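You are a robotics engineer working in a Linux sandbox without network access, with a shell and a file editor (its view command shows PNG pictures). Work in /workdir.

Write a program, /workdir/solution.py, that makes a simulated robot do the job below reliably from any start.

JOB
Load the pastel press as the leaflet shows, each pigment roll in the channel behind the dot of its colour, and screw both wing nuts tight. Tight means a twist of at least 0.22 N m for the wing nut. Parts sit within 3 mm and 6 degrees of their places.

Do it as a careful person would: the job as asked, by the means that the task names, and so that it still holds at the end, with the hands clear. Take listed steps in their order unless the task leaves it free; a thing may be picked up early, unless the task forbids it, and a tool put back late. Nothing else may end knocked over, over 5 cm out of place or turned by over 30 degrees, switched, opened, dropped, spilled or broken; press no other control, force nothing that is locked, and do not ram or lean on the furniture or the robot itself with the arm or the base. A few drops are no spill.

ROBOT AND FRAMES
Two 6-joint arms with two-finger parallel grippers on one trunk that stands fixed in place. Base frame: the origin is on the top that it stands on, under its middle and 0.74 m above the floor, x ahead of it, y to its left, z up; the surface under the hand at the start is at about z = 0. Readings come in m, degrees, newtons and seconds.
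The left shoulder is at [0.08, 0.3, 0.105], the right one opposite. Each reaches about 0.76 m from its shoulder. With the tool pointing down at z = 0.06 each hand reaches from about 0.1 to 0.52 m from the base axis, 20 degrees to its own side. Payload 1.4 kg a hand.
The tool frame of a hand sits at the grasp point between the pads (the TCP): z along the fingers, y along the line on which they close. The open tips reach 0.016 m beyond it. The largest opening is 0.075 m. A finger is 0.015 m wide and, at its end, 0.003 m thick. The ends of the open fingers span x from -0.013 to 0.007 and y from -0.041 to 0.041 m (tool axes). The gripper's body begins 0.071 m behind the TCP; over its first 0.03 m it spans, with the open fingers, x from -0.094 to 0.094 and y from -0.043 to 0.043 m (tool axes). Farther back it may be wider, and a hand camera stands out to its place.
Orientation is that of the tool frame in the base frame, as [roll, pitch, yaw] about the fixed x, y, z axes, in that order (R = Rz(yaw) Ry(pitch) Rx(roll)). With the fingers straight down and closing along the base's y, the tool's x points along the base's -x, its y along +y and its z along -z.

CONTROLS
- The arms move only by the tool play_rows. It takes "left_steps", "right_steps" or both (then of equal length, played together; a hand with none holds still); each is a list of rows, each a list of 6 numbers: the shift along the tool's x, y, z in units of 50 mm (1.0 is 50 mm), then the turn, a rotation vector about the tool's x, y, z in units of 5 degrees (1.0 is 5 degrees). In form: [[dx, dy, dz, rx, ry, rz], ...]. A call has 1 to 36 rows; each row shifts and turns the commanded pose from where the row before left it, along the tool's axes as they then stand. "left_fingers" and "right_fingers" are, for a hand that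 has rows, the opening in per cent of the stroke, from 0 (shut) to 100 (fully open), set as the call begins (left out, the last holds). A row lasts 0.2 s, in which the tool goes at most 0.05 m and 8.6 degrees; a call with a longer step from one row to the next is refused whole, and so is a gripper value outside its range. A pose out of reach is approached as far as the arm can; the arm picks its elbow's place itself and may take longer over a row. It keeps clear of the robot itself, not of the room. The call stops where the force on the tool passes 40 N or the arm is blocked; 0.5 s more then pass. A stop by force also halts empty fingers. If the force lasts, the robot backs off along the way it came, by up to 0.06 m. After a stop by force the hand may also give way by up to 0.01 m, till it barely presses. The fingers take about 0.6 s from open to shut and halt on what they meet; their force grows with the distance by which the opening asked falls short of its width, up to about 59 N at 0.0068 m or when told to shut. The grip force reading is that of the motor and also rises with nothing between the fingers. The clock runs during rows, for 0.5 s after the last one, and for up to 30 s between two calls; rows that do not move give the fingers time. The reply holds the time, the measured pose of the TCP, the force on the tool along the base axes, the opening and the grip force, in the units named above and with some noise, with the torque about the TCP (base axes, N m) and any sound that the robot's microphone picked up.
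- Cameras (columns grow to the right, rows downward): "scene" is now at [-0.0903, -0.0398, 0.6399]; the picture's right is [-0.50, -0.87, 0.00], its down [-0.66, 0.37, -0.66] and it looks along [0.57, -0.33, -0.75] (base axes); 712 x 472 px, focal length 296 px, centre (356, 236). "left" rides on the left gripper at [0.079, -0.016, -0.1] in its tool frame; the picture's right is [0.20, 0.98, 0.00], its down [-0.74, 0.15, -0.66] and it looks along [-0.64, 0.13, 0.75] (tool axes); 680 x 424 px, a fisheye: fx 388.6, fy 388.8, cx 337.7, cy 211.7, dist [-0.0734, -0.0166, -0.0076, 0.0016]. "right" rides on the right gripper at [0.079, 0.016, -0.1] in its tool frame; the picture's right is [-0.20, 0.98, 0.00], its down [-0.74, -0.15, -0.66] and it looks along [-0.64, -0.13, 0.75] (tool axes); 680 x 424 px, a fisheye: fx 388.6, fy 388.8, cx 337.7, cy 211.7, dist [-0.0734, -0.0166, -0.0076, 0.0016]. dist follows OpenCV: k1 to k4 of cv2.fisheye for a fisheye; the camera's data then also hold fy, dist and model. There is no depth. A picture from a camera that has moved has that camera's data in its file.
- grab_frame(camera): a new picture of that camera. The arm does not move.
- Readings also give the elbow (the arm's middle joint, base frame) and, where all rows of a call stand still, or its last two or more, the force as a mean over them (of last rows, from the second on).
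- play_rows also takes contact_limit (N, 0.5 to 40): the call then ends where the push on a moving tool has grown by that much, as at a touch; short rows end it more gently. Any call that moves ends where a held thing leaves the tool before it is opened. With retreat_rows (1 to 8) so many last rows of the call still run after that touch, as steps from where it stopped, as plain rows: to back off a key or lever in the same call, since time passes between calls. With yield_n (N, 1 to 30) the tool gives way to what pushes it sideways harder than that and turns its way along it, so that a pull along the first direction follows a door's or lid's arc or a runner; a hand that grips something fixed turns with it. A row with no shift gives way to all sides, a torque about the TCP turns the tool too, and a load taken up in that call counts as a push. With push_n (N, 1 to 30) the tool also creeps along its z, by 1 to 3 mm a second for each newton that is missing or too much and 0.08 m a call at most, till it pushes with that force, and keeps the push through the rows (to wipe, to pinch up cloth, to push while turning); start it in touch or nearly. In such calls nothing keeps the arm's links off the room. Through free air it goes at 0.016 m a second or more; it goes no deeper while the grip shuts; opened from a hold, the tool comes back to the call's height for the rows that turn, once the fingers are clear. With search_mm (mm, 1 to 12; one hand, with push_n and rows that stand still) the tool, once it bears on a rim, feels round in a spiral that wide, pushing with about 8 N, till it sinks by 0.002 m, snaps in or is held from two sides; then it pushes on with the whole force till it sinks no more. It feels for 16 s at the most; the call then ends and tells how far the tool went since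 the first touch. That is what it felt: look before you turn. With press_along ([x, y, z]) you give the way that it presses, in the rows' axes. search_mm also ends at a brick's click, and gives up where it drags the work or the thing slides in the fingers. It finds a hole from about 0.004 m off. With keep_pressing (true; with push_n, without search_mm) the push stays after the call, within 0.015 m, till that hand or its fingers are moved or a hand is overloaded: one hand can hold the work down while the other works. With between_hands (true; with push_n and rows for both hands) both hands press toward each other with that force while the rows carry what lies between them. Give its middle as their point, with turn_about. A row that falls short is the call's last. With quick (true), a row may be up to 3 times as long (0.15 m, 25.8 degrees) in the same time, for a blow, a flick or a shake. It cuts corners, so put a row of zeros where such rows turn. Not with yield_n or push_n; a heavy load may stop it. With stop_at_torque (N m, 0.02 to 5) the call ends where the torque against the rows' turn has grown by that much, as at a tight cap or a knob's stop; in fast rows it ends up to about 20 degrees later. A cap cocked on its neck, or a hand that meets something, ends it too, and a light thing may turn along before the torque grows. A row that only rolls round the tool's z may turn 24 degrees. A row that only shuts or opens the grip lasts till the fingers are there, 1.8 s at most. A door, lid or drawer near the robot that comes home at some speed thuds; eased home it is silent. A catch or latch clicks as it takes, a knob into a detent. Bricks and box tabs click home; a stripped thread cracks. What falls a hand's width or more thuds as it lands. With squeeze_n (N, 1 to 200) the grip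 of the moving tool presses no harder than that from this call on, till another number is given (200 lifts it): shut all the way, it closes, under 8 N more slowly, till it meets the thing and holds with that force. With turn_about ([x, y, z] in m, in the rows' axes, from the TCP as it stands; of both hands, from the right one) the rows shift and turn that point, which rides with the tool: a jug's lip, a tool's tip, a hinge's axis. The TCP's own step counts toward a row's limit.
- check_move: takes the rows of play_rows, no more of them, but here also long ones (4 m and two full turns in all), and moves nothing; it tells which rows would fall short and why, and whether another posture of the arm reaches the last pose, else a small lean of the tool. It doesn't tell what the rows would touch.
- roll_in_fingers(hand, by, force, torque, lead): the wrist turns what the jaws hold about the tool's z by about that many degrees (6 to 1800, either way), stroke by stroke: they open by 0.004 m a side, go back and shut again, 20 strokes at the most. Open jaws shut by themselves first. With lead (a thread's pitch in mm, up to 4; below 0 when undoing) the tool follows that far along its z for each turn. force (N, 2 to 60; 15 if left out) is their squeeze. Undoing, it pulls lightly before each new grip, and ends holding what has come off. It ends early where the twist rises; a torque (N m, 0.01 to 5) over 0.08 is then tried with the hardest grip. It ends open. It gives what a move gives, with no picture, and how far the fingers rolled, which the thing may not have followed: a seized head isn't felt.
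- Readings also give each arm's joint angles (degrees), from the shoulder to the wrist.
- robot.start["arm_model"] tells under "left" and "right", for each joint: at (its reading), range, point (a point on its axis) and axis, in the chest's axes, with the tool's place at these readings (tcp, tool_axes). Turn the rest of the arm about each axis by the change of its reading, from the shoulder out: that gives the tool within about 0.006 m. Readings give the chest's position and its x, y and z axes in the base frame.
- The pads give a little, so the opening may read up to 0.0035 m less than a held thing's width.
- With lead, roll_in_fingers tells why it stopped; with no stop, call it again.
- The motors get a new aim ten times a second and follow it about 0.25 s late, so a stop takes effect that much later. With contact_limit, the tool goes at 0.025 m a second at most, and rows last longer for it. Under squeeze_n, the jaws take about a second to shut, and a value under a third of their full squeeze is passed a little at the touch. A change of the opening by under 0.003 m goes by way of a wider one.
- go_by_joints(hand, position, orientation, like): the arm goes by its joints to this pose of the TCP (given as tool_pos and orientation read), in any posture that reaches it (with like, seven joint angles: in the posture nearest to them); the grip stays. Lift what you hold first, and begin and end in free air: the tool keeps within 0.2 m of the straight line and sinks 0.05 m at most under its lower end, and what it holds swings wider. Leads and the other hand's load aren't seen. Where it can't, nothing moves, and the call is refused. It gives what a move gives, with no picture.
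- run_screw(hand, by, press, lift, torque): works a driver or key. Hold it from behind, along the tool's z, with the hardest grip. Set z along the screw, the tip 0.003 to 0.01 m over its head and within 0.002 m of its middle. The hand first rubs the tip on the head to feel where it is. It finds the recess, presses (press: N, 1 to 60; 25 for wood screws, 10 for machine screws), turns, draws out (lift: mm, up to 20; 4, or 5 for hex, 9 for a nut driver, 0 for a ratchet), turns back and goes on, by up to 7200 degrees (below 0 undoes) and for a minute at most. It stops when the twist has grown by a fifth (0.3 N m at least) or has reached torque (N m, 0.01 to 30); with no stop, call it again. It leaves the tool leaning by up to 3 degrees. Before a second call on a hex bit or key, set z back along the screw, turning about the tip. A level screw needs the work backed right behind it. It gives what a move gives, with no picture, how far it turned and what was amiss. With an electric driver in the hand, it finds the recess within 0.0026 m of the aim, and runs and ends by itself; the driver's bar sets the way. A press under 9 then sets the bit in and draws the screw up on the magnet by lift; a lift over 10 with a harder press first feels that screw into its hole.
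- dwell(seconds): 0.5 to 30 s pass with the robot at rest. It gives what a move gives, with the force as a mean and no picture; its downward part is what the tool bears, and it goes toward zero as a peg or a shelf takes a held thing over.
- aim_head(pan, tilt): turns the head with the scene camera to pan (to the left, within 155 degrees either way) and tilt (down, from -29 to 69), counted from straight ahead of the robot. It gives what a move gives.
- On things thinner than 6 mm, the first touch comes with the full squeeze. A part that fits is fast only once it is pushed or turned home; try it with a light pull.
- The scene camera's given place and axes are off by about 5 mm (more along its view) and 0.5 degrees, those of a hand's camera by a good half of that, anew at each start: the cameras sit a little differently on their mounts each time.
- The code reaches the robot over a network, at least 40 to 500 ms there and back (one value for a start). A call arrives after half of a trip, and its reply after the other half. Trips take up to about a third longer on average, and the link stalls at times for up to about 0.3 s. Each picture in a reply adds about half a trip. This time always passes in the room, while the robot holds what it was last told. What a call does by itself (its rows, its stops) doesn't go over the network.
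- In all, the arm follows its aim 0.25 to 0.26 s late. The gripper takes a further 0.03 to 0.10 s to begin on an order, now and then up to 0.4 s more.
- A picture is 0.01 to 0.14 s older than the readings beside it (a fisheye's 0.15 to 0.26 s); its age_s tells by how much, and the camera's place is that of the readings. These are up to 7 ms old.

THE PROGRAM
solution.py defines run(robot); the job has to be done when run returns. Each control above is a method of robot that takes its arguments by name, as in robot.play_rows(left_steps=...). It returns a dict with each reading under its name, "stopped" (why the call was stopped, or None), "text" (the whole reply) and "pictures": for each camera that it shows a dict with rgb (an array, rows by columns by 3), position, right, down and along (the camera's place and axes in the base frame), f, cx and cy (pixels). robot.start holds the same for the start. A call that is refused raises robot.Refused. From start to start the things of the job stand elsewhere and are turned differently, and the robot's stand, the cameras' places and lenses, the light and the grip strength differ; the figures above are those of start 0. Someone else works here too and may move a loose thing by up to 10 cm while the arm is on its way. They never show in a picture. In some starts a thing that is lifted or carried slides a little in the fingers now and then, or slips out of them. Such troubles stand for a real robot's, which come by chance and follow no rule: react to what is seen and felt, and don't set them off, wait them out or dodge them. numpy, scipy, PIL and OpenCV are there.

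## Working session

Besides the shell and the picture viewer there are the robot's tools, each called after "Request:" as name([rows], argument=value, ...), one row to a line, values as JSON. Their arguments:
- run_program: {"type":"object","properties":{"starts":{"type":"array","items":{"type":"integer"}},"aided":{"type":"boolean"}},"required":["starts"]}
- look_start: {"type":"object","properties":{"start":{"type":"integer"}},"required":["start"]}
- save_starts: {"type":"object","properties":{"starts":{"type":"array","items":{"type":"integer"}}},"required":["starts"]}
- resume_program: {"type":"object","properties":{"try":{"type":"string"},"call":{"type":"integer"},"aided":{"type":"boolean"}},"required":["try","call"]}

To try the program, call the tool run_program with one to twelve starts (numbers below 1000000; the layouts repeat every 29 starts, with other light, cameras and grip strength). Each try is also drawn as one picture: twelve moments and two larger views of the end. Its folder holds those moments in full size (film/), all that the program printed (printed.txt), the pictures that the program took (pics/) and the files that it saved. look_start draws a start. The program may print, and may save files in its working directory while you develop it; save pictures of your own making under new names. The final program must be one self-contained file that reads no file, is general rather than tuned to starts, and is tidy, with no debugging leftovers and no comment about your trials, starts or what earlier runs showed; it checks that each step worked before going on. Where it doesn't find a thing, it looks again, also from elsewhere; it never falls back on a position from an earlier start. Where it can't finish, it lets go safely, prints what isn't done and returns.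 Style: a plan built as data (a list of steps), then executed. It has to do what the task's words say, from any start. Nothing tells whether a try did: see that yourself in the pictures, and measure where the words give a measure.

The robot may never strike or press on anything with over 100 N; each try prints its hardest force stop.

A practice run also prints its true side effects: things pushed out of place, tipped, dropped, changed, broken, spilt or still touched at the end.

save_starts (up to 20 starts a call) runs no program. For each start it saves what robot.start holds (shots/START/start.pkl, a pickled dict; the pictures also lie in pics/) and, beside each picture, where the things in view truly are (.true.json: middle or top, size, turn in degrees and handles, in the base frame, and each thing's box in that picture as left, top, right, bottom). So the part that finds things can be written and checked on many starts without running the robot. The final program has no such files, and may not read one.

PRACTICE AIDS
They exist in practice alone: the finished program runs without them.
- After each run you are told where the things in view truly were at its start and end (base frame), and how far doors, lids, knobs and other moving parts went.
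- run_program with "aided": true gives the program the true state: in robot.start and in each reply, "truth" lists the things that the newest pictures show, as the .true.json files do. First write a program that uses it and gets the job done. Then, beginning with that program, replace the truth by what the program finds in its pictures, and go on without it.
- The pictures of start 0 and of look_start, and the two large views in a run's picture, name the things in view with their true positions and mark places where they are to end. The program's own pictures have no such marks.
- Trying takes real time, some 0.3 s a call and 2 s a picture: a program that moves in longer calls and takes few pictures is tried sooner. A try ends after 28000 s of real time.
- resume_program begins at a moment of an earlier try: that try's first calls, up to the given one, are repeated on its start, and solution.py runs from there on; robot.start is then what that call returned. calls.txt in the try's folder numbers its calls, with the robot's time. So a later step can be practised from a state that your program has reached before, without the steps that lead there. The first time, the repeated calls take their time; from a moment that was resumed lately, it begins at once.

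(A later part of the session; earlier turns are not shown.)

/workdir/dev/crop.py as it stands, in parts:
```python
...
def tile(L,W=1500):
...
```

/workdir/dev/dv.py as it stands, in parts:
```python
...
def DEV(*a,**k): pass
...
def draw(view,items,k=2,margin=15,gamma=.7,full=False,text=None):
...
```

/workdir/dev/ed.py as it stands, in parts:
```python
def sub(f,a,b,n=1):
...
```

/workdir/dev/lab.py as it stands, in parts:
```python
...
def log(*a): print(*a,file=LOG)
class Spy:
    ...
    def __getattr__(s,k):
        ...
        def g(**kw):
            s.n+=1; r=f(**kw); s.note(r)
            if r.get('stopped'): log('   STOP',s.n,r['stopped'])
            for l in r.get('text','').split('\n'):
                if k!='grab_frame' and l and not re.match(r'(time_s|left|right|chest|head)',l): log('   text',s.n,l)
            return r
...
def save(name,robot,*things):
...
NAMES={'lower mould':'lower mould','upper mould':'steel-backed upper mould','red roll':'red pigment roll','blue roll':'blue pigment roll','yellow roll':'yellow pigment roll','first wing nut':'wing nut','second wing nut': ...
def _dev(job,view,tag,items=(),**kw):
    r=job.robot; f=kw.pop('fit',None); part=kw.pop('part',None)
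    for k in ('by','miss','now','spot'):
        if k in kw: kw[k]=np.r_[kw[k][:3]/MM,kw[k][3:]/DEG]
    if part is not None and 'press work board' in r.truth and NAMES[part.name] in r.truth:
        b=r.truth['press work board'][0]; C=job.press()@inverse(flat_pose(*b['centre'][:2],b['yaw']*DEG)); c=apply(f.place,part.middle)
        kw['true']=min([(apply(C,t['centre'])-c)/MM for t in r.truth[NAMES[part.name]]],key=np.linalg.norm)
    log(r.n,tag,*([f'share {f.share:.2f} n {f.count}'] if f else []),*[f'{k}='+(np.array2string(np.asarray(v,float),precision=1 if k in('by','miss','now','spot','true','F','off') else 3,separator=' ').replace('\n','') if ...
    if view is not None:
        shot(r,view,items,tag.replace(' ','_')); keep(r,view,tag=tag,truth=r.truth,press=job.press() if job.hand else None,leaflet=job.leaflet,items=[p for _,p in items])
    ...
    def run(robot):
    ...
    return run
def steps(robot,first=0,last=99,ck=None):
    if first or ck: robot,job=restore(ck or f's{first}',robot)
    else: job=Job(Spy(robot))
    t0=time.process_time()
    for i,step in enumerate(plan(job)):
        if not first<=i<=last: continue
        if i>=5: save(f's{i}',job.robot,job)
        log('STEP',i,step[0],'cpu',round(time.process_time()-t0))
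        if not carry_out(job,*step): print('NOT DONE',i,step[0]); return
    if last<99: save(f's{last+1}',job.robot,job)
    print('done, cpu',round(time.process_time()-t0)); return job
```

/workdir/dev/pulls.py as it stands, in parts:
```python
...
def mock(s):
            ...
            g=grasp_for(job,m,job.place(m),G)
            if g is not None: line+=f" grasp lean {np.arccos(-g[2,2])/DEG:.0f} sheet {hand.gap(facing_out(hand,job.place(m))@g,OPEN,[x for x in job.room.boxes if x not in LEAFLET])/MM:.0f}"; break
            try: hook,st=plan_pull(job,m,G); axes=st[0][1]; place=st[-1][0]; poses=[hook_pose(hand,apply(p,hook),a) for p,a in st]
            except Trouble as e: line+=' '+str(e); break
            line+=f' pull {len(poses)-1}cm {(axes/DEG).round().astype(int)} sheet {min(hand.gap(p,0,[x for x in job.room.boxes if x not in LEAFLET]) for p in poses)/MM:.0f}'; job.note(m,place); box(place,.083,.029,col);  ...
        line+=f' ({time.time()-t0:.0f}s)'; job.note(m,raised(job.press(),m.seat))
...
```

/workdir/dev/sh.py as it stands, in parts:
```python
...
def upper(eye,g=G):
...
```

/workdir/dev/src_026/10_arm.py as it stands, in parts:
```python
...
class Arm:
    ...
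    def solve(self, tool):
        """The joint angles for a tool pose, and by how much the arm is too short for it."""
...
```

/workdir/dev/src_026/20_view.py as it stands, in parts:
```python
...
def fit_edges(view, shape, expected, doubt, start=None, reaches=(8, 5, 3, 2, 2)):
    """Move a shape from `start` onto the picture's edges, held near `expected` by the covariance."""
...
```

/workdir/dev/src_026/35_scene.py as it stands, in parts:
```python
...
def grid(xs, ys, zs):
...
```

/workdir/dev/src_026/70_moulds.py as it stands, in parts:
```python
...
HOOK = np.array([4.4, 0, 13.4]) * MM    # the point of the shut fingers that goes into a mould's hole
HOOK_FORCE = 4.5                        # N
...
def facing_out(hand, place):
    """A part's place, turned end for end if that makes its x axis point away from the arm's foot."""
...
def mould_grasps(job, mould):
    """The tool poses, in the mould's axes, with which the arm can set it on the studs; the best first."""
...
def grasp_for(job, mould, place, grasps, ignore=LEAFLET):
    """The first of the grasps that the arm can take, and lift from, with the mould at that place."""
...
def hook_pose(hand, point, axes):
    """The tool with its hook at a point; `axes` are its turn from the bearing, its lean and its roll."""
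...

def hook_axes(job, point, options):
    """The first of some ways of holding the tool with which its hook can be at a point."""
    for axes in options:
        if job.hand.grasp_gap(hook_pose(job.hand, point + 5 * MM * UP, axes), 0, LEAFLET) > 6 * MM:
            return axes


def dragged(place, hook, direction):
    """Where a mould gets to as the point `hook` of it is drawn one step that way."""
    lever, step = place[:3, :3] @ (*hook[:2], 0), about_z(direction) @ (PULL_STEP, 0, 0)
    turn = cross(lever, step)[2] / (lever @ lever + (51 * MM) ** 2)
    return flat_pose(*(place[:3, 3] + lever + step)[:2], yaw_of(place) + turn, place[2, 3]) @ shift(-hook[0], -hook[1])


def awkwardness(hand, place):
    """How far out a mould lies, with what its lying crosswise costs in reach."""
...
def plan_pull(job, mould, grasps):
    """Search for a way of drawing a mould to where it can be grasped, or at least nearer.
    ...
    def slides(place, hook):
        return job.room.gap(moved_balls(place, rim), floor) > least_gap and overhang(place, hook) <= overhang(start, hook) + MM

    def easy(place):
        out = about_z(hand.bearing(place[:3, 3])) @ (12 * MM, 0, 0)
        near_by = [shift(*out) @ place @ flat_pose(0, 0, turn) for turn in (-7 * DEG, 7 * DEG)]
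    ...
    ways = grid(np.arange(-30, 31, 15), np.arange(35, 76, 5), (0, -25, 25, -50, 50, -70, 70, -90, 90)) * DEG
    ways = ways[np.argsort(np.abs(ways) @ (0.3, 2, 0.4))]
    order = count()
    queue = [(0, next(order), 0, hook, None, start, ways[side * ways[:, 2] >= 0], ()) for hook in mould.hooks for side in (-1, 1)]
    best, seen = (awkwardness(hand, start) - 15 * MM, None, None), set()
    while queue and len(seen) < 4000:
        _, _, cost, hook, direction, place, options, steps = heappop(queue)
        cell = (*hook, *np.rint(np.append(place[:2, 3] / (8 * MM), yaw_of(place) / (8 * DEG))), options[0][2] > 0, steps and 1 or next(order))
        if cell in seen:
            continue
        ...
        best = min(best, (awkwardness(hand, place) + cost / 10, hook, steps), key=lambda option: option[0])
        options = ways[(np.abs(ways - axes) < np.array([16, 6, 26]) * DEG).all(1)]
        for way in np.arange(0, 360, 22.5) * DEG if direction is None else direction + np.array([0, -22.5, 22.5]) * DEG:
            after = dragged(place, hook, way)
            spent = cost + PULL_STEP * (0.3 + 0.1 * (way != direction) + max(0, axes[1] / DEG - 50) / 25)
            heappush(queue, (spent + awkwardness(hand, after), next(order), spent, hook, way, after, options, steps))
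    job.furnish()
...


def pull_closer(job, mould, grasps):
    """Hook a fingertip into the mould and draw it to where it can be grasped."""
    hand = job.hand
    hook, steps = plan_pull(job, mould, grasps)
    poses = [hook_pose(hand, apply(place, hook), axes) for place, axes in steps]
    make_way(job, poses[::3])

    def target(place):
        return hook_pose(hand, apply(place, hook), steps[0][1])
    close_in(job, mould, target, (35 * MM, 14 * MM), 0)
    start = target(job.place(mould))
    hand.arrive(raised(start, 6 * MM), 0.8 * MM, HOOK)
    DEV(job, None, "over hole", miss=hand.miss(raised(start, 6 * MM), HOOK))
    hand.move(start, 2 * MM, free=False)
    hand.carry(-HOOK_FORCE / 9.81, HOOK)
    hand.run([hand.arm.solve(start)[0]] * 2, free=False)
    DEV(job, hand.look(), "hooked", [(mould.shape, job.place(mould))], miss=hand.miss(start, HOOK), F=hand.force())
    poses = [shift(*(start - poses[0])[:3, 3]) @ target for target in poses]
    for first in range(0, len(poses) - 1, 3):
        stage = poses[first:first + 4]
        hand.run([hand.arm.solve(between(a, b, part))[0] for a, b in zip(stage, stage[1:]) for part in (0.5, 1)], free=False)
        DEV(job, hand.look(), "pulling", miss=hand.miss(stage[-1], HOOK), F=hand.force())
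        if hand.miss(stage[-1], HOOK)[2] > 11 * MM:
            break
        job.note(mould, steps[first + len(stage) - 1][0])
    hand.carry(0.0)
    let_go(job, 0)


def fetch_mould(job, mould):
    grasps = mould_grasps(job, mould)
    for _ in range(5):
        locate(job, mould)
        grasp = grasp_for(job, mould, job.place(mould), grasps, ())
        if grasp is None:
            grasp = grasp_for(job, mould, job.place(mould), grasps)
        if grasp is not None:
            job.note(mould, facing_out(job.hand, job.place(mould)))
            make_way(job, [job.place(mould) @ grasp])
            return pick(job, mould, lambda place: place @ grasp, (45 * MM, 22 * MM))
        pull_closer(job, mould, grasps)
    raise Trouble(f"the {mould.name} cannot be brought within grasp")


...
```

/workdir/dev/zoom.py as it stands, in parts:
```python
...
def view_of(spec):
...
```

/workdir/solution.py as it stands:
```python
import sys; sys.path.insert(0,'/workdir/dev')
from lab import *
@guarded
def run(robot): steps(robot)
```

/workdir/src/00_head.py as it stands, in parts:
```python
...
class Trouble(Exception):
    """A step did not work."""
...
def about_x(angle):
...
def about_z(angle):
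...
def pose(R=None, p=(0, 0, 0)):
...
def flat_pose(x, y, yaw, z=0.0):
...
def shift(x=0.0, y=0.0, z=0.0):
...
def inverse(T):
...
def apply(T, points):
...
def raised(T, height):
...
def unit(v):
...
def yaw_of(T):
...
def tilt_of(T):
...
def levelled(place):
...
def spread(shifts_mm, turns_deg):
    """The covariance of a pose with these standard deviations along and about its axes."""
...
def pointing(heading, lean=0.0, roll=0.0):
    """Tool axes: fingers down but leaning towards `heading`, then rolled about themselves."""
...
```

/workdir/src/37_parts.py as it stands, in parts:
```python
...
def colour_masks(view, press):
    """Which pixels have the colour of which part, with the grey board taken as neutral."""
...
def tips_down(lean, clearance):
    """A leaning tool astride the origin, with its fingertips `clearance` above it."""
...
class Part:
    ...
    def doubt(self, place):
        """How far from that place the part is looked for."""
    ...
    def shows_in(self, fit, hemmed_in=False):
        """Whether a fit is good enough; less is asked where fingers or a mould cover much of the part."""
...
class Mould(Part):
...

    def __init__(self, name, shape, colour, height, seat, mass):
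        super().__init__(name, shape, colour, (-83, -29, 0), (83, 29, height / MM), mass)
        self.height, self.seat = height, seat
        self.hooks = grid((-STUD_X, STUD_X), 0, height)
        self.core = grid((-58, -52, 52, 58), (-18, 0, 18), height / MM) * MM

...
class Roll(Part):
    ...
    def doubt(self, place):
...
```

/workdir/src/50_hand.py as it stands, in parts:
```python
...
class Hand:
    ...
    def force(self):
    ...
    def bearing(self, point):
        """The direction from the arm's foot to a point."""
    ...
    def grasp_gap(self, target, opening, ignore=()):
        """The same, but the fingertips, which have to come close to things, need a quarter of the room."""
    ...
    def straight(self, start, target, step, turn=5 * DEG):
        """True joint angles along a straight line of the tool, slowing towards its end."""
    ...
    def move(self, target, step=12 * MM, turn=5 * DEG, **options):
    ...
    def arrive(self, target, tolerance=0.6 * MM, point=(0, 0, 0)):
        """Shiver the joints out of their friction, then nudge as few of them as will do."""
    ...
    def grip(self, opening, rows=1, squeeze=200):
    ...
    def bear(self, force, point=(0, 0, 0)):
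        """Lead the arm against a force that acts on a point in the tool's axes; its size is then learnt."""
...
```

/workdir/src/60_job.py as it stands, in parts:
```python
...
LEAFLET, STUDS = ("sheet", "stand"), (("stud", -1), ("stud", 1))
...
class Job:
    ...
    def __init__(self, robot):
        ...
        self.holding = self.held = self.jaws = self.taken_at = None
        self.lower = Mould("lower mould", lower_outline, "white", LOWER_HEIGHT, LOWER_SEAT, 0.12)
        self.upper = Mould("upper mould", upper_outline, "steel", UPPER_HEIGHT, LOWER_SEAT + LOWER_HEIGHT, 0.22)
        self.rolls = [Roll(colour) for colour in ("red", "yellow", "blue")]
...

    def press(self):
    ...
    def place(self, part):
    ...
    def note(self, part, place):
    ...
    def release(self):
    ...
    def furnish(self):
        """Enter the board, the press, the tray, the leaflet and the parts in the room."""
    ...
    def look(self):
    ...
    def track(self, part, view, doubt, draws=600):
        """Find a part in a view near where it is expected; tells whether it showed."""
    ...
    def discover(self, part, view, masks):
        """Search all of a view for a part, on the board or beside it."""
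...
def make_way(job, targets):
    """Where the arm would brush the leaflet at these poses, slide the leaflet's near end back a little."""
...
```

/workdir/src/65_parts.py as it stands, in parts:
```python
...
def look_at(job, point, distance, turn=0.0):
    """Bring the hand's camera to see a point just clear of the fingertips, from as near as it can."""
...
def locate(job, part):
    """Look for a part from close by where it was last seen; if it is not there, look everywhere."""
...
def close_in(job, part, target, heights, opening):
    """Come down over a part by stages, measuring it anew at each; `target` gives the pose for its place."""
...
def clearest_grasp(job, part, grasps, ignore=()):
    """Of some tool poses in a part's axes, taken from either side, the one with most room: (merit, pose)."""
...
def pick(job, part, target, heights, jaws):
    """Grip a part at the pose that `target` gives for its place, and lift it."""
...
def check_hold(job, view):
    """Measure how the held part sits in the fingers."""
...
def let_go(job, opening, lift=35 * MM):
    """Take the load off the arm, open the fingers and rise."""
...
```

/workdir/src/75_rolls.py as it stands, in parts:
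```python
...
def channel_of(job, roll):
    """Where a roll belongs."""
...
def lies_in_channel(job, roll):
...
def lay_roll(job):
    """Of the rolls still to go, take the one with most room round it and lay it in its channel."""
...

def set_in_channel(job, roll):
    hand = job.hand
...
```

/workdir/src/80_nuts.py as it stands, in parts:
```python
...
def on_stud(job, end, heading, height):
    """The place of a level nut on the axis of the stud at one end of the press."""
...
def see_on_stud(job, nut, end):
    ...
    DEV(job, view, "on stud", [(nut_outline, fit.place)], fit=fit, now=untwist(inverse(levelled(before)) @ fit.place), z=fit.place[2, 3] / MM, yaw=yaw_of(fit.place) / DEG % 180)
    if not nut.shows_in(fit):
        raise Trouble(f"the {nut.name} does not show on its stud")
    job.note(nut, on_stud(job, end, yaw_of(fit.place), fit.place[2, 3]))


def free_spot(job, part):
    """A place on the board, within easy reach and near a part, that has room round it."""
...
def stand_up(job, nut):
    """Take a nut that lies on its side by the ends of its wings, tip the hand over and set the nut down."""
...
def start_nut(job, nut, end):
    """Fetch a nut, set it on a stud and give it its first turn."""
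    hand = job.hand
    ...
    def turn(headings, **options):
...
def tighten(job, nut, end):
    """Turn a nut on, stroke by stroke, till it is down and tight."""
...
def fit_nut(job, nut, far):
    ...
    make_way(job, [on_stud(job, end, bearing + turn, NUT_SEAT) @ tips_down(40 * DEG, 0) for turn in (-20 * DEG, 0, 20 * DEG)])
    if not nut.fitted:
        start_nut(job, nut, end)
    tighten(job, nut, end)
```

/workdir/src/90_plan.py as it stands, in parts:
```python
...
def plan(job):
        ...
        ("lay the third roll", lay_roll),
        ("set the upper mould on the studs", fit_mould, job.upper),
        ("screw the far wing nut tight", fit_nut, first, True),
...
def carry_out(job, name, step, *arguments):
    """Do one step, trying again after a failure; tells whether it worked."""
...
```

```bash
cd /workdir; python3 - <<'E'
import sys; sys.path.insert(0,'dev')
from ed import sub
s=open('src/70_moulds.py').read()
a=s.index('def hook_axes('); b=s.index('def dragged(')
s=s[:a]+'''def hook_axes(job, point, options):
    """Of some ways of holding the tool with its hook at a point, the best for being plain and having room."""
    strains, best = np.abs(options - (0, 35 * DEG, 0)) @ (0.3, 2, 0.4) / DEG, (-np.inf, None)
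    for strain, axes in zip(np.sort(strains), options[np.argsort(strains)]):
        if 28 - strain < best[0]:
            break
        room = job.hand.grasp_gap(hook_pose(job.hand, point + 7 * MM * UP, axes), 0, LEAFLET) / MM
        if room > 8 and 2 * min(room, 14) - strain > best[0]:
            best = (2 * min(room, 14) - strain, axes)
    return best[1]


'''+s[b:]
s=s.replace('''    ways = ways[np.argsort(np.abs(ways) @ (0.3, 2, 0.4))]
    order = count()
''','''    changes, order = grid((0, -5, 5), (0, -2.5, 2.5), (0, -8, 8)) * DEG, count()
''')
s=s.replace('''    queue = [(0, next(order), 0, hook, None, start, ways[side * ways[:, 2] >= 0], ()) for hook in mould.hooks for side in (-1, 1)]
''','''    queue = [(0, next(order), 0, hook, None, start, ways[side * ways[:, 2] >= 0], ())
             for hook in mould.hooks for side in (-1, 1)]
''')
s=s.replace('''        cell = (*hook, *np.rint(np.append(place[:2, 3] / (8 * MM), yaw_of(place) / (8 * DEG))), options[0][2] > 0, steps and 1 or next(order))
        if cell in seen:''','''        cell = (*hook, *np.rint(place[:2, 3] / (8 * MM)), round(yaw_of(place) / (8 * DEG)), options[:, 2].mean() > 0)
        if steps and cell in seen:''')
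s=s.replace('''        options = ways[(np.abs(ways - axes) < np.array([16, 6, 26]) * DEG).all(1)]
''','')
s=s.replace('''max(0, axes[1] / DEG - 50) / 25)
            heappush(queue, (spent + awkwardness(hand, after), next(order), spent, hook, way, after, options, steps))''',
'''max(0, axes[1] / DEG - 50) / 25)
            heappush(queue, (spent + awkwardness(hand, after), next(order), spent, hook, way, after, axes + changes, steps))''')
a=s.index('def pull_closer('); b=s.index('def fetch_mould(')
s=s[:a]+'''def pull_closer(job, mould, grasps):
    """Hook a fingertip into the mould and draw it to where it can be grasped."""
    hand = job.hand

    def target(place):
        return hook_pose(hand, apply(place, hook), steps[0][1])
    for heights in ((45 * MM,), (30 * MM, 16 * MM)):
        hook, steps = plan_pull(job, mould, grasps)
        poses = [hook_pose(hand, apply(place, hook), axes) for place, axes in steps]
        make_way(job, poses[::3])
        close_in(job, mould, target, heights, 0)
    start = target(job.place(mould))
    poses = [shift(*apply(start, HOOK) - apply(poses[0], HOOK)) @ stage for stage in poses]
    hand.arrive(raised(start, 8 * MM), 0.8 * MM, HOOK)
    DEV(job, None, "over hole", miss=hand.miss(raised(start, 8 * MM), HOOK))
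    hand.move(start, 2 * MM, free=False)
    hand.bear(HOOK_FORCE * UP, HOOK)
    hand.run([hand.arm.solve(start)[0]] * 2, free=False)
    DEV(job, None, "hooked", miss=hand.miss(start, HOOK), F=hand.force())
    drag, reached, aim = 0.6 * (HOOK_FORCE + 7 * mould.mass), 0, start
    for _ in range(len(poses)):
        goal = min(reached + 2, len(poses) - 1)
        way = unit(hand.miss(poses[goal], HOOK)[:3] * (1, 1, 0))
        hand.bear(HOOK_FORCE * UP - drag * way, HOOK)
        hand.run(hand.straight(aim, poses[goal], 6 * MM), free=False)
        aim, miss = poses[goal], hand.miss(poses[goal], HOOK)[:3]
        DEV(job, None, "pulling", goal=goal, lag=miss @ way / MM, drag=drag, miss=hand.miss(aim, HOOK))
        if miss[2] > 12 * MM or drag > 9:
            break
        drag = max(1.0, drag + 50 * miss @ way)
        reached = goal if miss @ way < 12 * MM else reached
        job.note(mould, steps[reached][0])
        if reached == len(poses) - 1:
            break
    let_go(job, 0)


'''+s[b:]
s=s.replace('''            return pick(job, mould, lambda place: place @ grasp, (45 * MM, 22 * MM))''','''            pick(job, mould, lambda place: place @ grasp, (45 * MM, 22 * MM), mould.JAWS)
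            return check_hold(job, job.hand.look())''')
open('src/70_moulds.py','w').write(s)
sub('37_parts.py','''    def __init__(self, name, shape, colour, height, seat, mass):
        super().__init__(name, shape, colour, (-83, -29, 0), (83, 29, height / MM), mass)
        self.height, self.seat = height, seat
        self.hooks = grid((-STUD_X, STUD_X), 0, height)
''','''    def __init__(self, name, shape, colour, height, seat, mass, channels_up):
        super().__init__(name, shape, colour, (-83, -29, 0), (83, 29, height / MM), mass)
        self.height, self.seat = height, seat
        channel_ends = grid((-CHANNEL_PITCH, CHANNEL_PITCH), (-18 * MM, 18 * MM), height)
        self.hooks = [*grid((-STUD_X, STUD_X), 0, height), *(channel_ends if channels_up else ())]
''')
sub('60_job.py','LOWER_HEIGHT, LOWER_SEAT, 0.12)','LOWER_HEIGHT, LOWER_SEAT, 0.12, True)')
sub('60_job.py','LOWER_SEAT + LOWER_HEIGHT, 0.22)','LOWER_SEAT + LOWER_HEIGHT, 0.22, False)')
sub('/workdir/dev/pulls.py',"pull {len(poses)-1}cm {(axes/DEG).round().astype(int)}","pull {len(poses)-1}cm h{abs(hook[0])/MM:.0f} {(axes/DEG).round().astype(int)}")
E
(python3 dev/pulls.py 'range(15)' v/a.png > /tmp/a.txt 2>&1 &  python3 dev/pulls.py 'range(15,29)' v/b.png > /tmp/b.txt 2>&1; wait); cat /tmp/a.txt /tmp/b.txt | sed 's/ grasps://g; s/grasp lean/gl/g; s/sheet/s/g; s/  */ /g'
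```

```text
 0 | lower 23 pull 34cm h34 [ 0 50 -70] s 23 gl 25 s 38 (2s) | upper 23 pull 13cm h69 [ 0 35 0] s 16 gl 30 s 11 (0s)
 1 | lower 27 pull 15cm h34 [ 0 45 0] s 27 gl 25 s 29 (0s) | upper 27 gl 30 s 9 (0s)
 2 | lower 27 pull 18cm h34 [ 15 50 -50] s 32 gl 30 s 32 (1s) | upper 27 gl 25 s 48 (0s)
 3 | lower 27 pull 8cm h34 [ 0 45 0] s 10 gl 35 s 9 (1s) | upper 27 gl 45 s -11 (0s)
 4 | lower 27 pull 4cm h34 [ 0 35 0] s -22 gl 35 s -23 (0s) | upper 27 gl 25 s 38 (0s)
 5 | lower 27 pull 12cm h34 [ 0 50 -25] s -27 gl 40 s -16 (1s) | upper 27 gl 35 s -37 (0s)
 6 | lower 27 pull 16cm h34 [ 15 50 -50] s 39 gl 35 s 45 (1s) | upper 27 gl 25 s 37 (0s)
 7 | lower 27 pull 3cm h34 [-15 35 0] s 42 gl 25 s 39 (0s) | upper 27 gl 45 s -26 (0s)
 8 | lower 27 gl 30 s 72 (0s) | upper 27 gl 30 s 30 (0s)
 9 | lower 14 pull 3cm h69 [ 0 35 0] s 317 gl 35 s 277 (0s) | upper 14 pull 26cm h69 [ 0 50 50] s 77 gl 40 s 68 (1s)
10 | lower 27 pull 15cm h34 [ 0 50 0] s 17 gl 30 s 17 (1s) | upper 27 pull 7cm h69 [ 0 35 0] s 11 gl 30 s 11 (0s)
11 | lower 14 pull 4cm h34 [ 0 50 0] s 352 gl 45 s 336 (0s) | upper 14 pull 18cm h69 [ 0 55 70] s 195 gl 40 s 280 (2s)
12 | lower 27 pull 10cm h34 [ 0 50 -50] s 0 gl 35 s 7 (1s) | upper 27 gl 25 s 32 (0s)
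13 | lower 23 pull 7cm h34 [ 0 35 0] s 6 gl 30 s 5 (0s) | upper 23 pull 19cm h69 [ 0 60 -70] s -20 gl 40 s -3 (0s)
14 | lower 23 pull 45cm h34 [ 0 55 -50] s -17 gl 35 s -3 (2s) | upper 23 gl 30 s 25 (0s)
15 | lower 23 pull 19cm h34 [ 15 55 -70] s -32 gl 35 s -35 (3s) | upper 23 pull 10cm h69 [ 0 40 0] s -38 gl 35 s -39 (0s)
16 | lower 25 pull 23cm h34 [ 15 55 -90] s 157 gl 35 s 251 (14s) | upper 25 pull 14cm h69 [-15 45 0] s 206 gl 35 s 246 (0s)
17 | lower 27 gl 25 s 18 (0s) | upper 27 pull 9cm h69 [ 0 45 0] s -10 gl 40 s -9 (0s)
18 | lower 23 pull 10cm h34 [ 0 50 -70] s 47 pull 18cm h69 [ 15 55 -70] s 43 gl 30 s 26 (11s) | upper 23 pull 9cm h69 [ 0 40 0] s 27 gl 35 s 34 (0s)
19 | lower 25 pull 4cm h34 [ 0 45 0] s 268 gl 40 s 268 (0s) | upper 25 pull 12cm h69 [ 0 50 0] s 46 gl 40 s 9 (0s)
20 | lower 27 pull 26cm h34 [ 15 50 -70] s -23 gl 35 s -27 (1s) | upper 27 gl 25 s -13 (0s)
21 | lower 27 pull 14cm h34 [ 0 50 0] s 29 gl 30 s 31 (0s) | upper 27 pull 4cm h69 [ 0 35 0] s 39 gl 30 s 39 (0s)
22 | lower 27 gl 35 s 8 (0s) | upper 27 gl 30 s -37 (0s)
23 | lower 27 pull 10cm h34 [ 0 45 -25] s 51 gl 35 s 48 (1s) | upper 27 gl 25 s 44 (0s)
24 | lower 14 gl 40 s 266 (0s) | upper 14 pull 32cm h69 [ 30 55 -25] s 60 gl 40 s 266 (4s)
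25 | lower 25 pull 5cm h69 [ 0 40 0] s 290 gl 45 s 270 (0s) | upper 25 pull 20cm h69 [ 0 50 -25] s 75 gl 35 s 45 (1s)
26 | lower 27 pull 15cm h34 [ 15 50 -50] s 13 gl 35 s 14 (1s) | upper 27 pull 5cm h69 [ 0 35 0] s 9 gl 35 s 9 (0s)
27 | lower 23 gl 45 s 5 (0s) | upper 23 gl 40 s 59 (0s)
28 | lower 25 gl 40 s 272 (0s) | upper 25 pull 13cm h69 [15 45 0] s 95 gl 40 s 61 (1s)
```

```bash
cd /workdir; python3 - <<'E'
import sys; sys.path.insert(0,'dev')
from ed import sub
s=open('src/70_moulds.py').read()
a=s.index('def fetch_mould(')
s=s[:a]+'''def holes_off(job, mould, height):
    """How far each of a mould's holes is from its stud's axis at that height."""
    holes = grid((-STUD_X, STUD_X), 0, 0)
    return apply(inverse(facing_out(job.hand, job.press())) @ facing_out(job.hand, job.place(mould)), holes) - holes - height * UP


def is_seated(job, mould):
    return np.abs(holes_off(job, mould, mould.seat)).max() < 4 * MM


def fit_mould(job, mould):
    """Bring a mould within grasp if need be, pick it up and lower it over the studs."""
    grasps = mould_grasps(job, mould)
    for _ in range(6):
        locate(job, mould)
        if is_seated(job, mould):
            break
        grasp = grasp_for(job, mould, job.place(mould), grasps, ())
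        if grasp is None:
            grasp = grasp_for(job, mould, job.place(mould), grasps)
        if grasp is None:
            pull_closer(job, mould, grasps)
            continue
        job.note(mould, facing_out(job.hand, job.place(mould)))
        make_way(job, [job.place(mould) @ grasp])
        pick(job, mould, lambda place: place @ grasp, (45 * MM, 22 * MM), mould.JAWS)
        check_hold(job, job.hand.look())
        set_on_studs(job, mould)
        break
    else:
        raise Trouble(f"the {mould.name} cannot be brought within grasp")
    job.note(mould, raised(job.press(), mould.seat))
    mould.fitted = True


def set_on_studs(job, mould):
    hand = job.hand

    def at(height, aside=0.0):
        return facing_out(hand, job.press()) @ shift(0, aside, height) @ inverse(job.held)
    beside = max((at(STUD_TOP + 18 * MM, aside) for aside in (-55 * MM, 55 * MM)), key=hand.gap)
    if hand.gap(beside) > 8 * MM:
        hand.go(beside, margin=15 * MM)
        check_hold(job, job.look())
    hand.go(at(STUD_TOP + 12 * MM), margin=15 * MM)
    check_hold(job, job.look())
    for aside in np.array([0, 0, 1.2, -1.2, 0]) * MM:
        for _ in range(3):
            hand.arrive(at(STUD_TOP + 3.5 * MM, aside), 0.6 * MM, job.held[:3, 3])
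            check_hold(job, job.look())
            DEV(job, None, "over studs", off=holes_off(job, mould, STUD_TOP) / MM)
            if np.abs(holes_off(job, mould, STUD_TOP)[:, :2] - (0, aside)).max() < 0.9 * MM:
                break
        hand.move(at(STUD_TOP - 14 * MM, aside), 2 * MM, free=False)
        DEV(job, None, "threading", off=holes_off(job, mould, STUD_TOP) / MM, F=hand.force())
        if holes_off(job, mould, STUD_TOP)[:, 2].max() < -6 * MM:
            break
        hand.move(at(STUD_TOP + 8 * MM), 3 * MM, free=False)
    else:
        raise Trouble(f"the {mould.name} does not go onto the studs")
    hand.move(at(mould.seat - 4 * MM), 3 * MM, free=False)
    DEV(job, None, "down", off=holes_off(job, mould, mould.seat) / MM, F=hand.force())
    let_go(job, OPEN, 45 * MM)
    job.note(mould, raised(job.press(), mould.seat))
    if not job.track(mould, job.look(), spread([2, 2, 4], [2, 2, 2])):
        raise Trouble(f"the {mould.name} does not show in the press")
    DEV(job, None, "seated", off=holes_off(job, mould, mould.seat) / MM)
    if not is_seated(job, mould):
        raise Trouble(f"the {mould.name} has not gone all the way down")


'''
open('src/70_moulds.py','w').write(s)

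sub('75_rolls.py','''def set_in_channel(job, roll):''','''def check_rolls(job):
    """Look at all three channels once more, and lay anew what is not in its own."""
    view = look_at(job, apply(job.press(), job.upper.seat * UP), 0.2)
    for roll in job.rolls:
        roll.fitted = view is not None and job.track(roll, view, Roll.LYING / 4) and lies_in_channel(job, roll)
        if roll.fitted:
            job.note(roll, channel_of(job, roll))
    while not all(roll.fitted for roll in job.rolls):
        lay_roll(job)


def set_in_channel(job, roll):''')
sub('90_plan.py','''        ("set the upper mould''','''        ("check the rolls", check_rolls),
        ("set the upper mould''')
sub('80_nuts.py','''    if not nut.shows_in(fit):
        raise Trouble(f"the {nut.name} does not show on its stud")
''','''    if not nut.shows_in(fit):
        nut.fitted = False
        raise Trouble(f"the {nut.name} does not show on its stud")
''')
sub('80_nuts.py','''    hand = job.hand
    locate(job, nut)
    for _ in range(3):
        if tilt_of(job.place(nut)) > 40 * DEG:
            stand_up(job, nut)
            locate(job, nut)
    if tilt_of(job.place(nut)) > 40 * DEG:
        raise Trouble(f"the {nut.name} does not stay upright")
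''','''    hand = job.hand
''')
sub('80_nuts.py','''"""Fetch a nut, set it on a stud and give it its first turn."""''','''"""Pick up a nut, set it on a stud and give it its first turn."""''')
sub('80_nuts.py','''    if not nut.fitted:
        start_nut(job, nut, end)
    tighten(job, nut, end)
''','''    for _ in range(5):
        if nut.fitted:
            return tighten(job, nut, end)
        locate(job, nut)
        if tilt_of(job.place(nut)) > 40 * DEG:
            stand_up(job, nut)
        elif np.linalg.norm((job.place(nut) - on_stud(job, end, 0, 0))[:2, 3]) < 6 * MM:
            nut.fitted = True
        else:
            start_nut(job, nut, end)
    raise Trouble(f"the {nut.name} does not stay upright")
''')
# dev
sub('/workdir/dev/lab.py',"if k!='grab_frame' and l and not re.match(r'(time_s|left|right|chest|head)',l)","if k!='grab_frame' and l and not re.match(r'(time_s|left|right|chest|head|stops so|stopped in)',l)")
sub('/workdir/dev/lab.py',"def steps(robot,first=0,last=99,ck=None):","def steps(robot,first=0,last=99,ck=None,extra={}):")
sub('/workdir/dev/lab.py',"        if i>=5: save(","        if i in extra: carry_out(job,'extra',extra[i])\n        if i>=5: save(")
sub('/workdir/dev/lab.py',"def _dev(job,view,tag,items=(),**kw):\n","def _dev(job,view,tag,items=(),**kw):\n    if tag=='TROUBLE':\n        import traceback; kw['why']=kw['why'][:130]+' @ '+'>'.join(f.name for f in traceback.extract_tb(sys.exc_info()[2])[1:])\n")
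open('dev/lab.py','a').write('''

def drop_nut(job,k=0,lean=-35,height=.03):
    """test only: let a nut fall over"""
    nut,hand=job.nuts[k],job.hand; locate(job,nut)
    if tilt_of(job.place(nut))<.5:
        spot=free_spot(job,nut); _,g=clearest_grasp(job,nut,[tips_down(35*DEG,2*MM)])
        pick(job,nut,lambda p:levelled(p)@g,(45*MM,22*MM),nut.JAWS)
        hand.go(pose(pointing(hand.bearing(spot)+1.3,lean*DEG),(*spot,.03+height))); job.release(); hand.grip(.05,4); let_go(job,.05); job.note(nut,flat_pose(*spot,0,.01))
def nut_test(job):
    for h in (.02,.05,.08):
        drop_nut(job,0,-35,h); nut=job.nuts[0]
        for _ in range(4):
            locate(job,nut); log('NUT tilt',round(tilt_of(job.place(nut))/DEG),[t['centre'] for t in job.robot.truth['wing nut']])
            if tilt_of(job.place(nut))<40*DEG: break
            stand_up(job,nut)
''')
open('solution.py','w').write('''import sys; sys.path.insert(0,'/workdir/dev')
from lab import *
@guarded
def run(robot): steps(robot,extra={5:nut_test} if START%29 in (6,16,18) else {})
''')
E
cd dev; python3 - <<'E'
from zoom import *
from pulls import mock
dv.DEV=lambda *a,**k:None
job=mock(4); nut=job.nuts[0]; nut.upset=True; L=[]
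for c in (202,204,428):
    v,kw=view_of(f'149:{c}'); job.hand.calibration.first_press=kw['press']; nut.spot=None; job.furnish(); t0=time.time()
    job.discover(nut,v,colour_masks(v,job.press())); P=job.place(nut); f=fit_edges(v,nut_outline,P,nut.doubt(P),P,(2,)); print(c,tilt_of(P)/DEG,apply(P,nut.middle),f.share,time.time()-t0); L.append(draw(v,[(nut_outline,P)],k=4))
cv2.imwrite('/workdir/v/a.png',tile(L,1900))
class Done(Exception): pass
def dev(job,v,tag,**k): print(tag,{a:np.round(b,2) for a,b in k.items()}); raise Done
dv.DEV=dev
for tilt in (90,118):
  for yaw in (0,60,120,180,240,300):
    job.note(nut,pose(about_z(yaw*DEG)@about_x(tilt*DEG),(.40,-.12,.0188+(tilt>90)*.001))); t0=time.time()
    try: stand_up(job,nut)
    except Done: pass
    except Trouble as e: print(e)
print(time.time()-t0)
E
```

```text
202 90.62320882583975 [0.37 0.   0.02] 0.8774754823928061 1.4577271938323975
204 89.8932905118199 [0.37 0.   0.02] 0.8695831543421316 1.547544002532959
428 90.39729678282313 [0.37 0.   0.02] 0.8940204349325865 1.3710217475891113
stand up {'merit': np.float64(-12.12), 'tilt': np.float64(10.0), 'lean': np.float64(45.0), 'last': np.float64(-35.0), 'swing': np.float64(90.0), 'spot_xy': array([ 0.37, -0.09])}
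the first wing nut lies where it cannot be stood up
the first wing nut lies where it cannot be stood up
stand up {'merit': np.float64(-7.79), 'tilt': np.float64(30.0), 'lean': np.float64(-15.0), 'last': np.float64(45.0), 'swing': np.float64(45.0), 'spot_xy': array([ 0.37, -0.09])}
stand up {'merit': np.float64(-1.07), 'tilt': np.float64(15.0), 'lean': np.float64(45.0), 'last': np.float64(-30.0), 'swing': np.float64(90.0), 'spot_xy': array([ 0.37, -0.09])}
the first wing nut lies where it cannot be stood up
stand up {'merit': np.float64(-25.34), 'tilt': np.float64(33.0), 'lean': np.float64(45.0), 'last': np.float64(-40.0), 'swing': np.float64(90.0), 'spot_xy': array([ 0.37, -0.09])}
the first wing nut lies where it cannot be stood up
the first wing nut lies where it cannot be stood up
stand up {'merit': np.float64(-30.85), 'tilt': np.float64(53.0), 'lean': np.float64(-15.0), 'last': np.float64(50.0), 'swing': np.float64(45.0), 'spot_xy': array([ 0.37, -0.09])}
stand up {'merit': np.float64(-17.19), 'tilt': np.float64(38.0), 'lean': np.float64(45.0), 'last': np.float64(-35.0), 'swing': np.float64(90.0), 'spot_xy': array([ 0.37, -0.09])}
the first wing nut lies where it cannot be stood up
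0.03749680519104004
```

View /workdir/v/a.png

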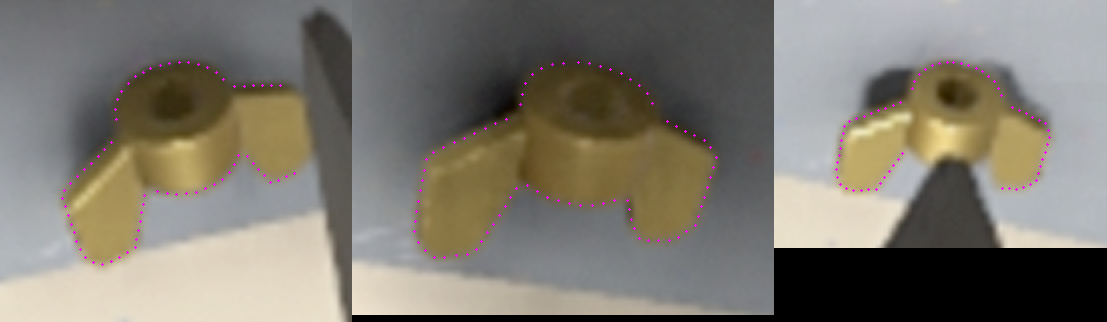

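```bash
cd /workdir; wc -l src/*.py dev/*.py; cat solution.py; cat dev/lab.py
```

```text
   141 src/00_head.py
    87 src/10_arm.py
   270 src/20_view.py
   133 src/30_shapes.py
   106 src/35_scene.py
   162 src/37_parts.py
    91 src/40_calibration.py
    62 src/45_room.py
   237 src/50_hand.py
   257 src/60_job.py
   112 src/65_parts.py
   225 src/70_moulds.py
    93 src/75_rolls.py
   212 src/80_nuts.py
    76 src/90_plan.py
  2264 dev/_all.py
    10 dev/a.py
    38 dev/ba.py
    36 dev/cal1.py
    29 dev/cal2.py
    25 dev/cam.py
    18 dev/crop.py
    10 dev/dbg.py
    20 dev/det.py
    27 dev/dv.py
     3 dev/ed.py
   109 dev/edge.py
    25 dev/evalroll.py
    49 dev/ex.py
    22 dev/fing.py
    33 dev/fing2.py
    36 dev/fing3.py
    52 dev/fing4.py
    50 dev/kin.py
    98 dev/lab.py
    16 dev/lay.py
    20 dev/plotlay.py
    33 dev/pulls.py
    29 dev/replay.py
    62 dev/sh.py
    11 dev/sheet.py
    11 dev/zoom.py
  5400 total
import sys; sys.path.insert(0,'/workdir/dev')
from lab import *
@guarded
def run(robot): steps(robot,extra={5:nut_test} if START%29 in (6,16,18) else {})
"""dev harness: call counting, logging, checkpoints"""
import dv
from dv import *
import time,re
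RUN=os.path.basename(os.getcwd()); START=int(re.search(r'start(\d+)',RUN).group(1)) if 'start' in RUN else -1
LOG=open('log.txt','a',buffering=1) if START>=0 else sys.stdout
def log(*a): print(*a,file=LOG)
class Spy:
    def __init__(s,robot,n=0): s.r=robot; s.n=n; s.start=robot.start; s.Refused=robot.Refused; s.truth={}; s.note(robot.start)
    def note(s,r):
        for t in r.get('truth') or []: s.truth.setdefault(t['name'],[])
        names={t['name'] for t in r.get('truth') or []}
        for n in names: s.truth[n]=[t for t in r['truth'] if t['name']==n]
    def __getattr__(s,k):
        if k.startswith('__') or k=='r': raise AttributeError(k)
        f=getattr(s.r,k)
        def g(**kw):
            s.n+=1; r=f(**kw); s.note(r)
            if r.get('stopped'): log('   STOP',s.n,r['stopped'])
            for l in r.get('text','').split('\n'):
                if k!='grab_frame' and l and not re.match(r'(time_s|left|right|chest|head|stops so|stopped in)',l): log('   text',s.n,l)
            return r
        return g
    def __getstate__(s): return {}
def save(name,robot,*things):
    os.makedirs('/workdir/ck',exist_ok=True); pickle.dump((robot.n,robot.truth,things),open(f'/workdir/ck/{START}_{name}.pkl','wb')); log('CHECKPOINT',name,robot.n)
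def restore(name,robot):
    n,truth,things=pickle.load(open(f'/workdir/ck/{START}_{name}.pkl','rb')); spy=Spy(robot,n); spy.truth={**truth,**spy.truth}
    for t in things:
        if hasattr(t,'robot'): t.robot=spy
        if getattr(t,'hand',None): t.hand.robot=spy
    return (spy,*things)
def shot(robot,view,items,tag=''):
    os.makedirs('dbg',exist_ok=True); cv2.imwrite(f'dbg/{robot.n:04d}{tag}.jpg',draw(view,items,k=2,full=True,gamma=.8),[1,80])
def keep(robot,view,**kw):
    os.makedirs('views',exist_ok=True); d={k:v for k,v in view.__dict__.items() if k not in('channels','edge_distances')}; pickle.dump((d,kw),open(f'views/{robot.n:04d}.pkl','wb'))
def load_view(f):
    d,kw=pickle.load(open(f,'rb')); v=View(dict(rgb=d['rgb'],right=[1,0,0],down=[0,1,0],along=[0,0,1],position=[0,0,0],f=1,cx=0,cy=0)); v.__dict__.update(d); return v,kw
def true_place(t,dz): return flat_pose(*t['centre'][:2],t['yaw']*DEG,t['centre'][2]-dz)
NAMES={'lower mould':'lower mould','upper mould':'steel-backed upper mould','red roll':'red pigment roll','blue roll':'blue pigment roll','yellow roll':'yellow pigment roll','first wing nut':'wing nut','second wing nut':'wing nut'}
def _dev(job,view,tag,items=(),**kw):
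    if tag=='TROUBLE':
        import traceback; kw['why']=kw['why'][:130]+' @ '+'>'.join(f.name for f in traceback.extract_tb(sys.exc_info()[2])[1:])
    r=job.robot; f=kw.pop('fit',None); part=kw.pop('part',None)
    for k in ('by','miss','now','spot'):
        if k in kw: kw[k]=np.r_[kw[k][:3]/MM,kw[k][3:]/DEG]
    if part is not None and 'press work board' in r.truth and NAMES[part.name] in r.truth:
        b=r.truth['press work board'][0]; C=job.press()@inverse(flat_pose(*b['centre'][:2],b['yaw']*DEG)); c=apply(f.place,part.middle)
        kw['true']=min([(apply(C,t['centre'])-c)/MM for t in r.truth[NAMES[part.name]]],key=np.linalg.norm)
    log(r.n,tag,*([f'share {f.share:.2f} n {f.count}'] if f else []),*[f'{k}='+(np.array2string(np.asarray(v,float),precision=1 if k in('by','miss','now','spot','true','F','off') else 3,separator=' ').replace('\n','') if not isinstance(v,str) else v) for k,v in kw.items()])
    if view is not None:
        shot(r,view,items,tag.replace(' ','_')); keep(r,view,tag=tag,truth=r.truth,press=job.press() if job.hand else None,leaflet=job.leaflet,items=[p for _,p in items])
dv.DEV=_dev
def status(hand,T,tag=''):
    log(tag,hand.robot.n,'miss',hand.miss(T,(0,0,0),np.r_[[1/MM]*3,[1/DEG]*3]),'F',hand.force(),hand.torque(),'load',round(hand.load,3),'open',hand.opening())
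def truth_place(job,name,k=0,t=None):
    """true place (underside origin) in the calibrated frame"""
    T=job.robot.truth; b=T['press work board'][0]; B=flat_pose(*b['centre'][:2],b['yaw']*DEG)
    t=t or (T[name][k] if name in T else [t for t in truth_of(START%29) if t['name']==name][k])
    return job.press()@inverse(B)@true_place(t,t['size'][2]/2)
def block(v,place,h): v.blocks.append((place,np.array([-.0845,-.0305,-.0015]),np.array([.0845,.0305,h+.0015])))
def find(job,shape,T,D,tag='',draws=1500,v=None):
    v=v or job.hand.look(); f=search_edges(v,shape,T,D,draws); _dev(job,v,tag,[(shape,f.place)],fit=f,moved=six(inverse(T)@f.place).round(1)); return f.place

def guarded(f):
    def run(robot):
        try: f(robot)
        except Exception as e:
            import traceback; log(traceback.format_exc()); print('FAILED',type(e).__name__,e)
    return run
def steps(robot,first=0,last=99,ck=None,extra={}):
    if first or ck: robot,job=restore(ck or f's{first}',robot)
    else: job=Job(Spy(robot))
    t0=time.process_time()
    for i,step in enumerate(plan(job)):
        if not first<=i<=last: continue
        if i in extra: carry_out(job,'extra',extra[i])
        if i>=5: save(f's{i}',job.robot,job)
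        log('STEP',i,step[0],'cpu',round(time.process_time()-t0))
        if not carry_out(job,*step): print('NOT DONE',i,step[0]); return
    if last<99: save(f's{last+1}',job.robot,job)
    print('done, cpu',round(time.process_time()-t0)); return job


def drop_nut(job,k=0,lean=-35,height=.03):
    """test only: let a nut fall over"""
    nut,hand=job.nuts[k],job.hand; locate(job,nut)
    if tilt_of(job.place(nut))<.5:
        spot=free_spot(job,nut); _,g=clearest_grasp(job,nut,[tips_down(35*DEG,2*MM)])
        pick(job,nut,lambda p:levelled(p)@g,(45*MM,22*MM),nut.JAWS)
        hand.go(pose(pointing(hand.bearing(spot)+1.3,lean*DEG),(*spot,.03+height))); job.release(); hand.grip(.05,4); let_go(job,.05); job.note(nut,flat_pose(*spot,0,.01))
def nut_test(job):
    for h in (.02,.05,.08):
        drop_nut(job,0,-35,h); nut=job.nuts[0]
        for _ in range(4):
            locate(job,nut); log('NUT tilt',round(tilt_of(job.place(nut))/DEG),[t['centre'] for t in job.robot.truth['wing nut']])
            if tilt_of(job.place(nut))<40*DEG: break
            stand_up(job,nut)
```

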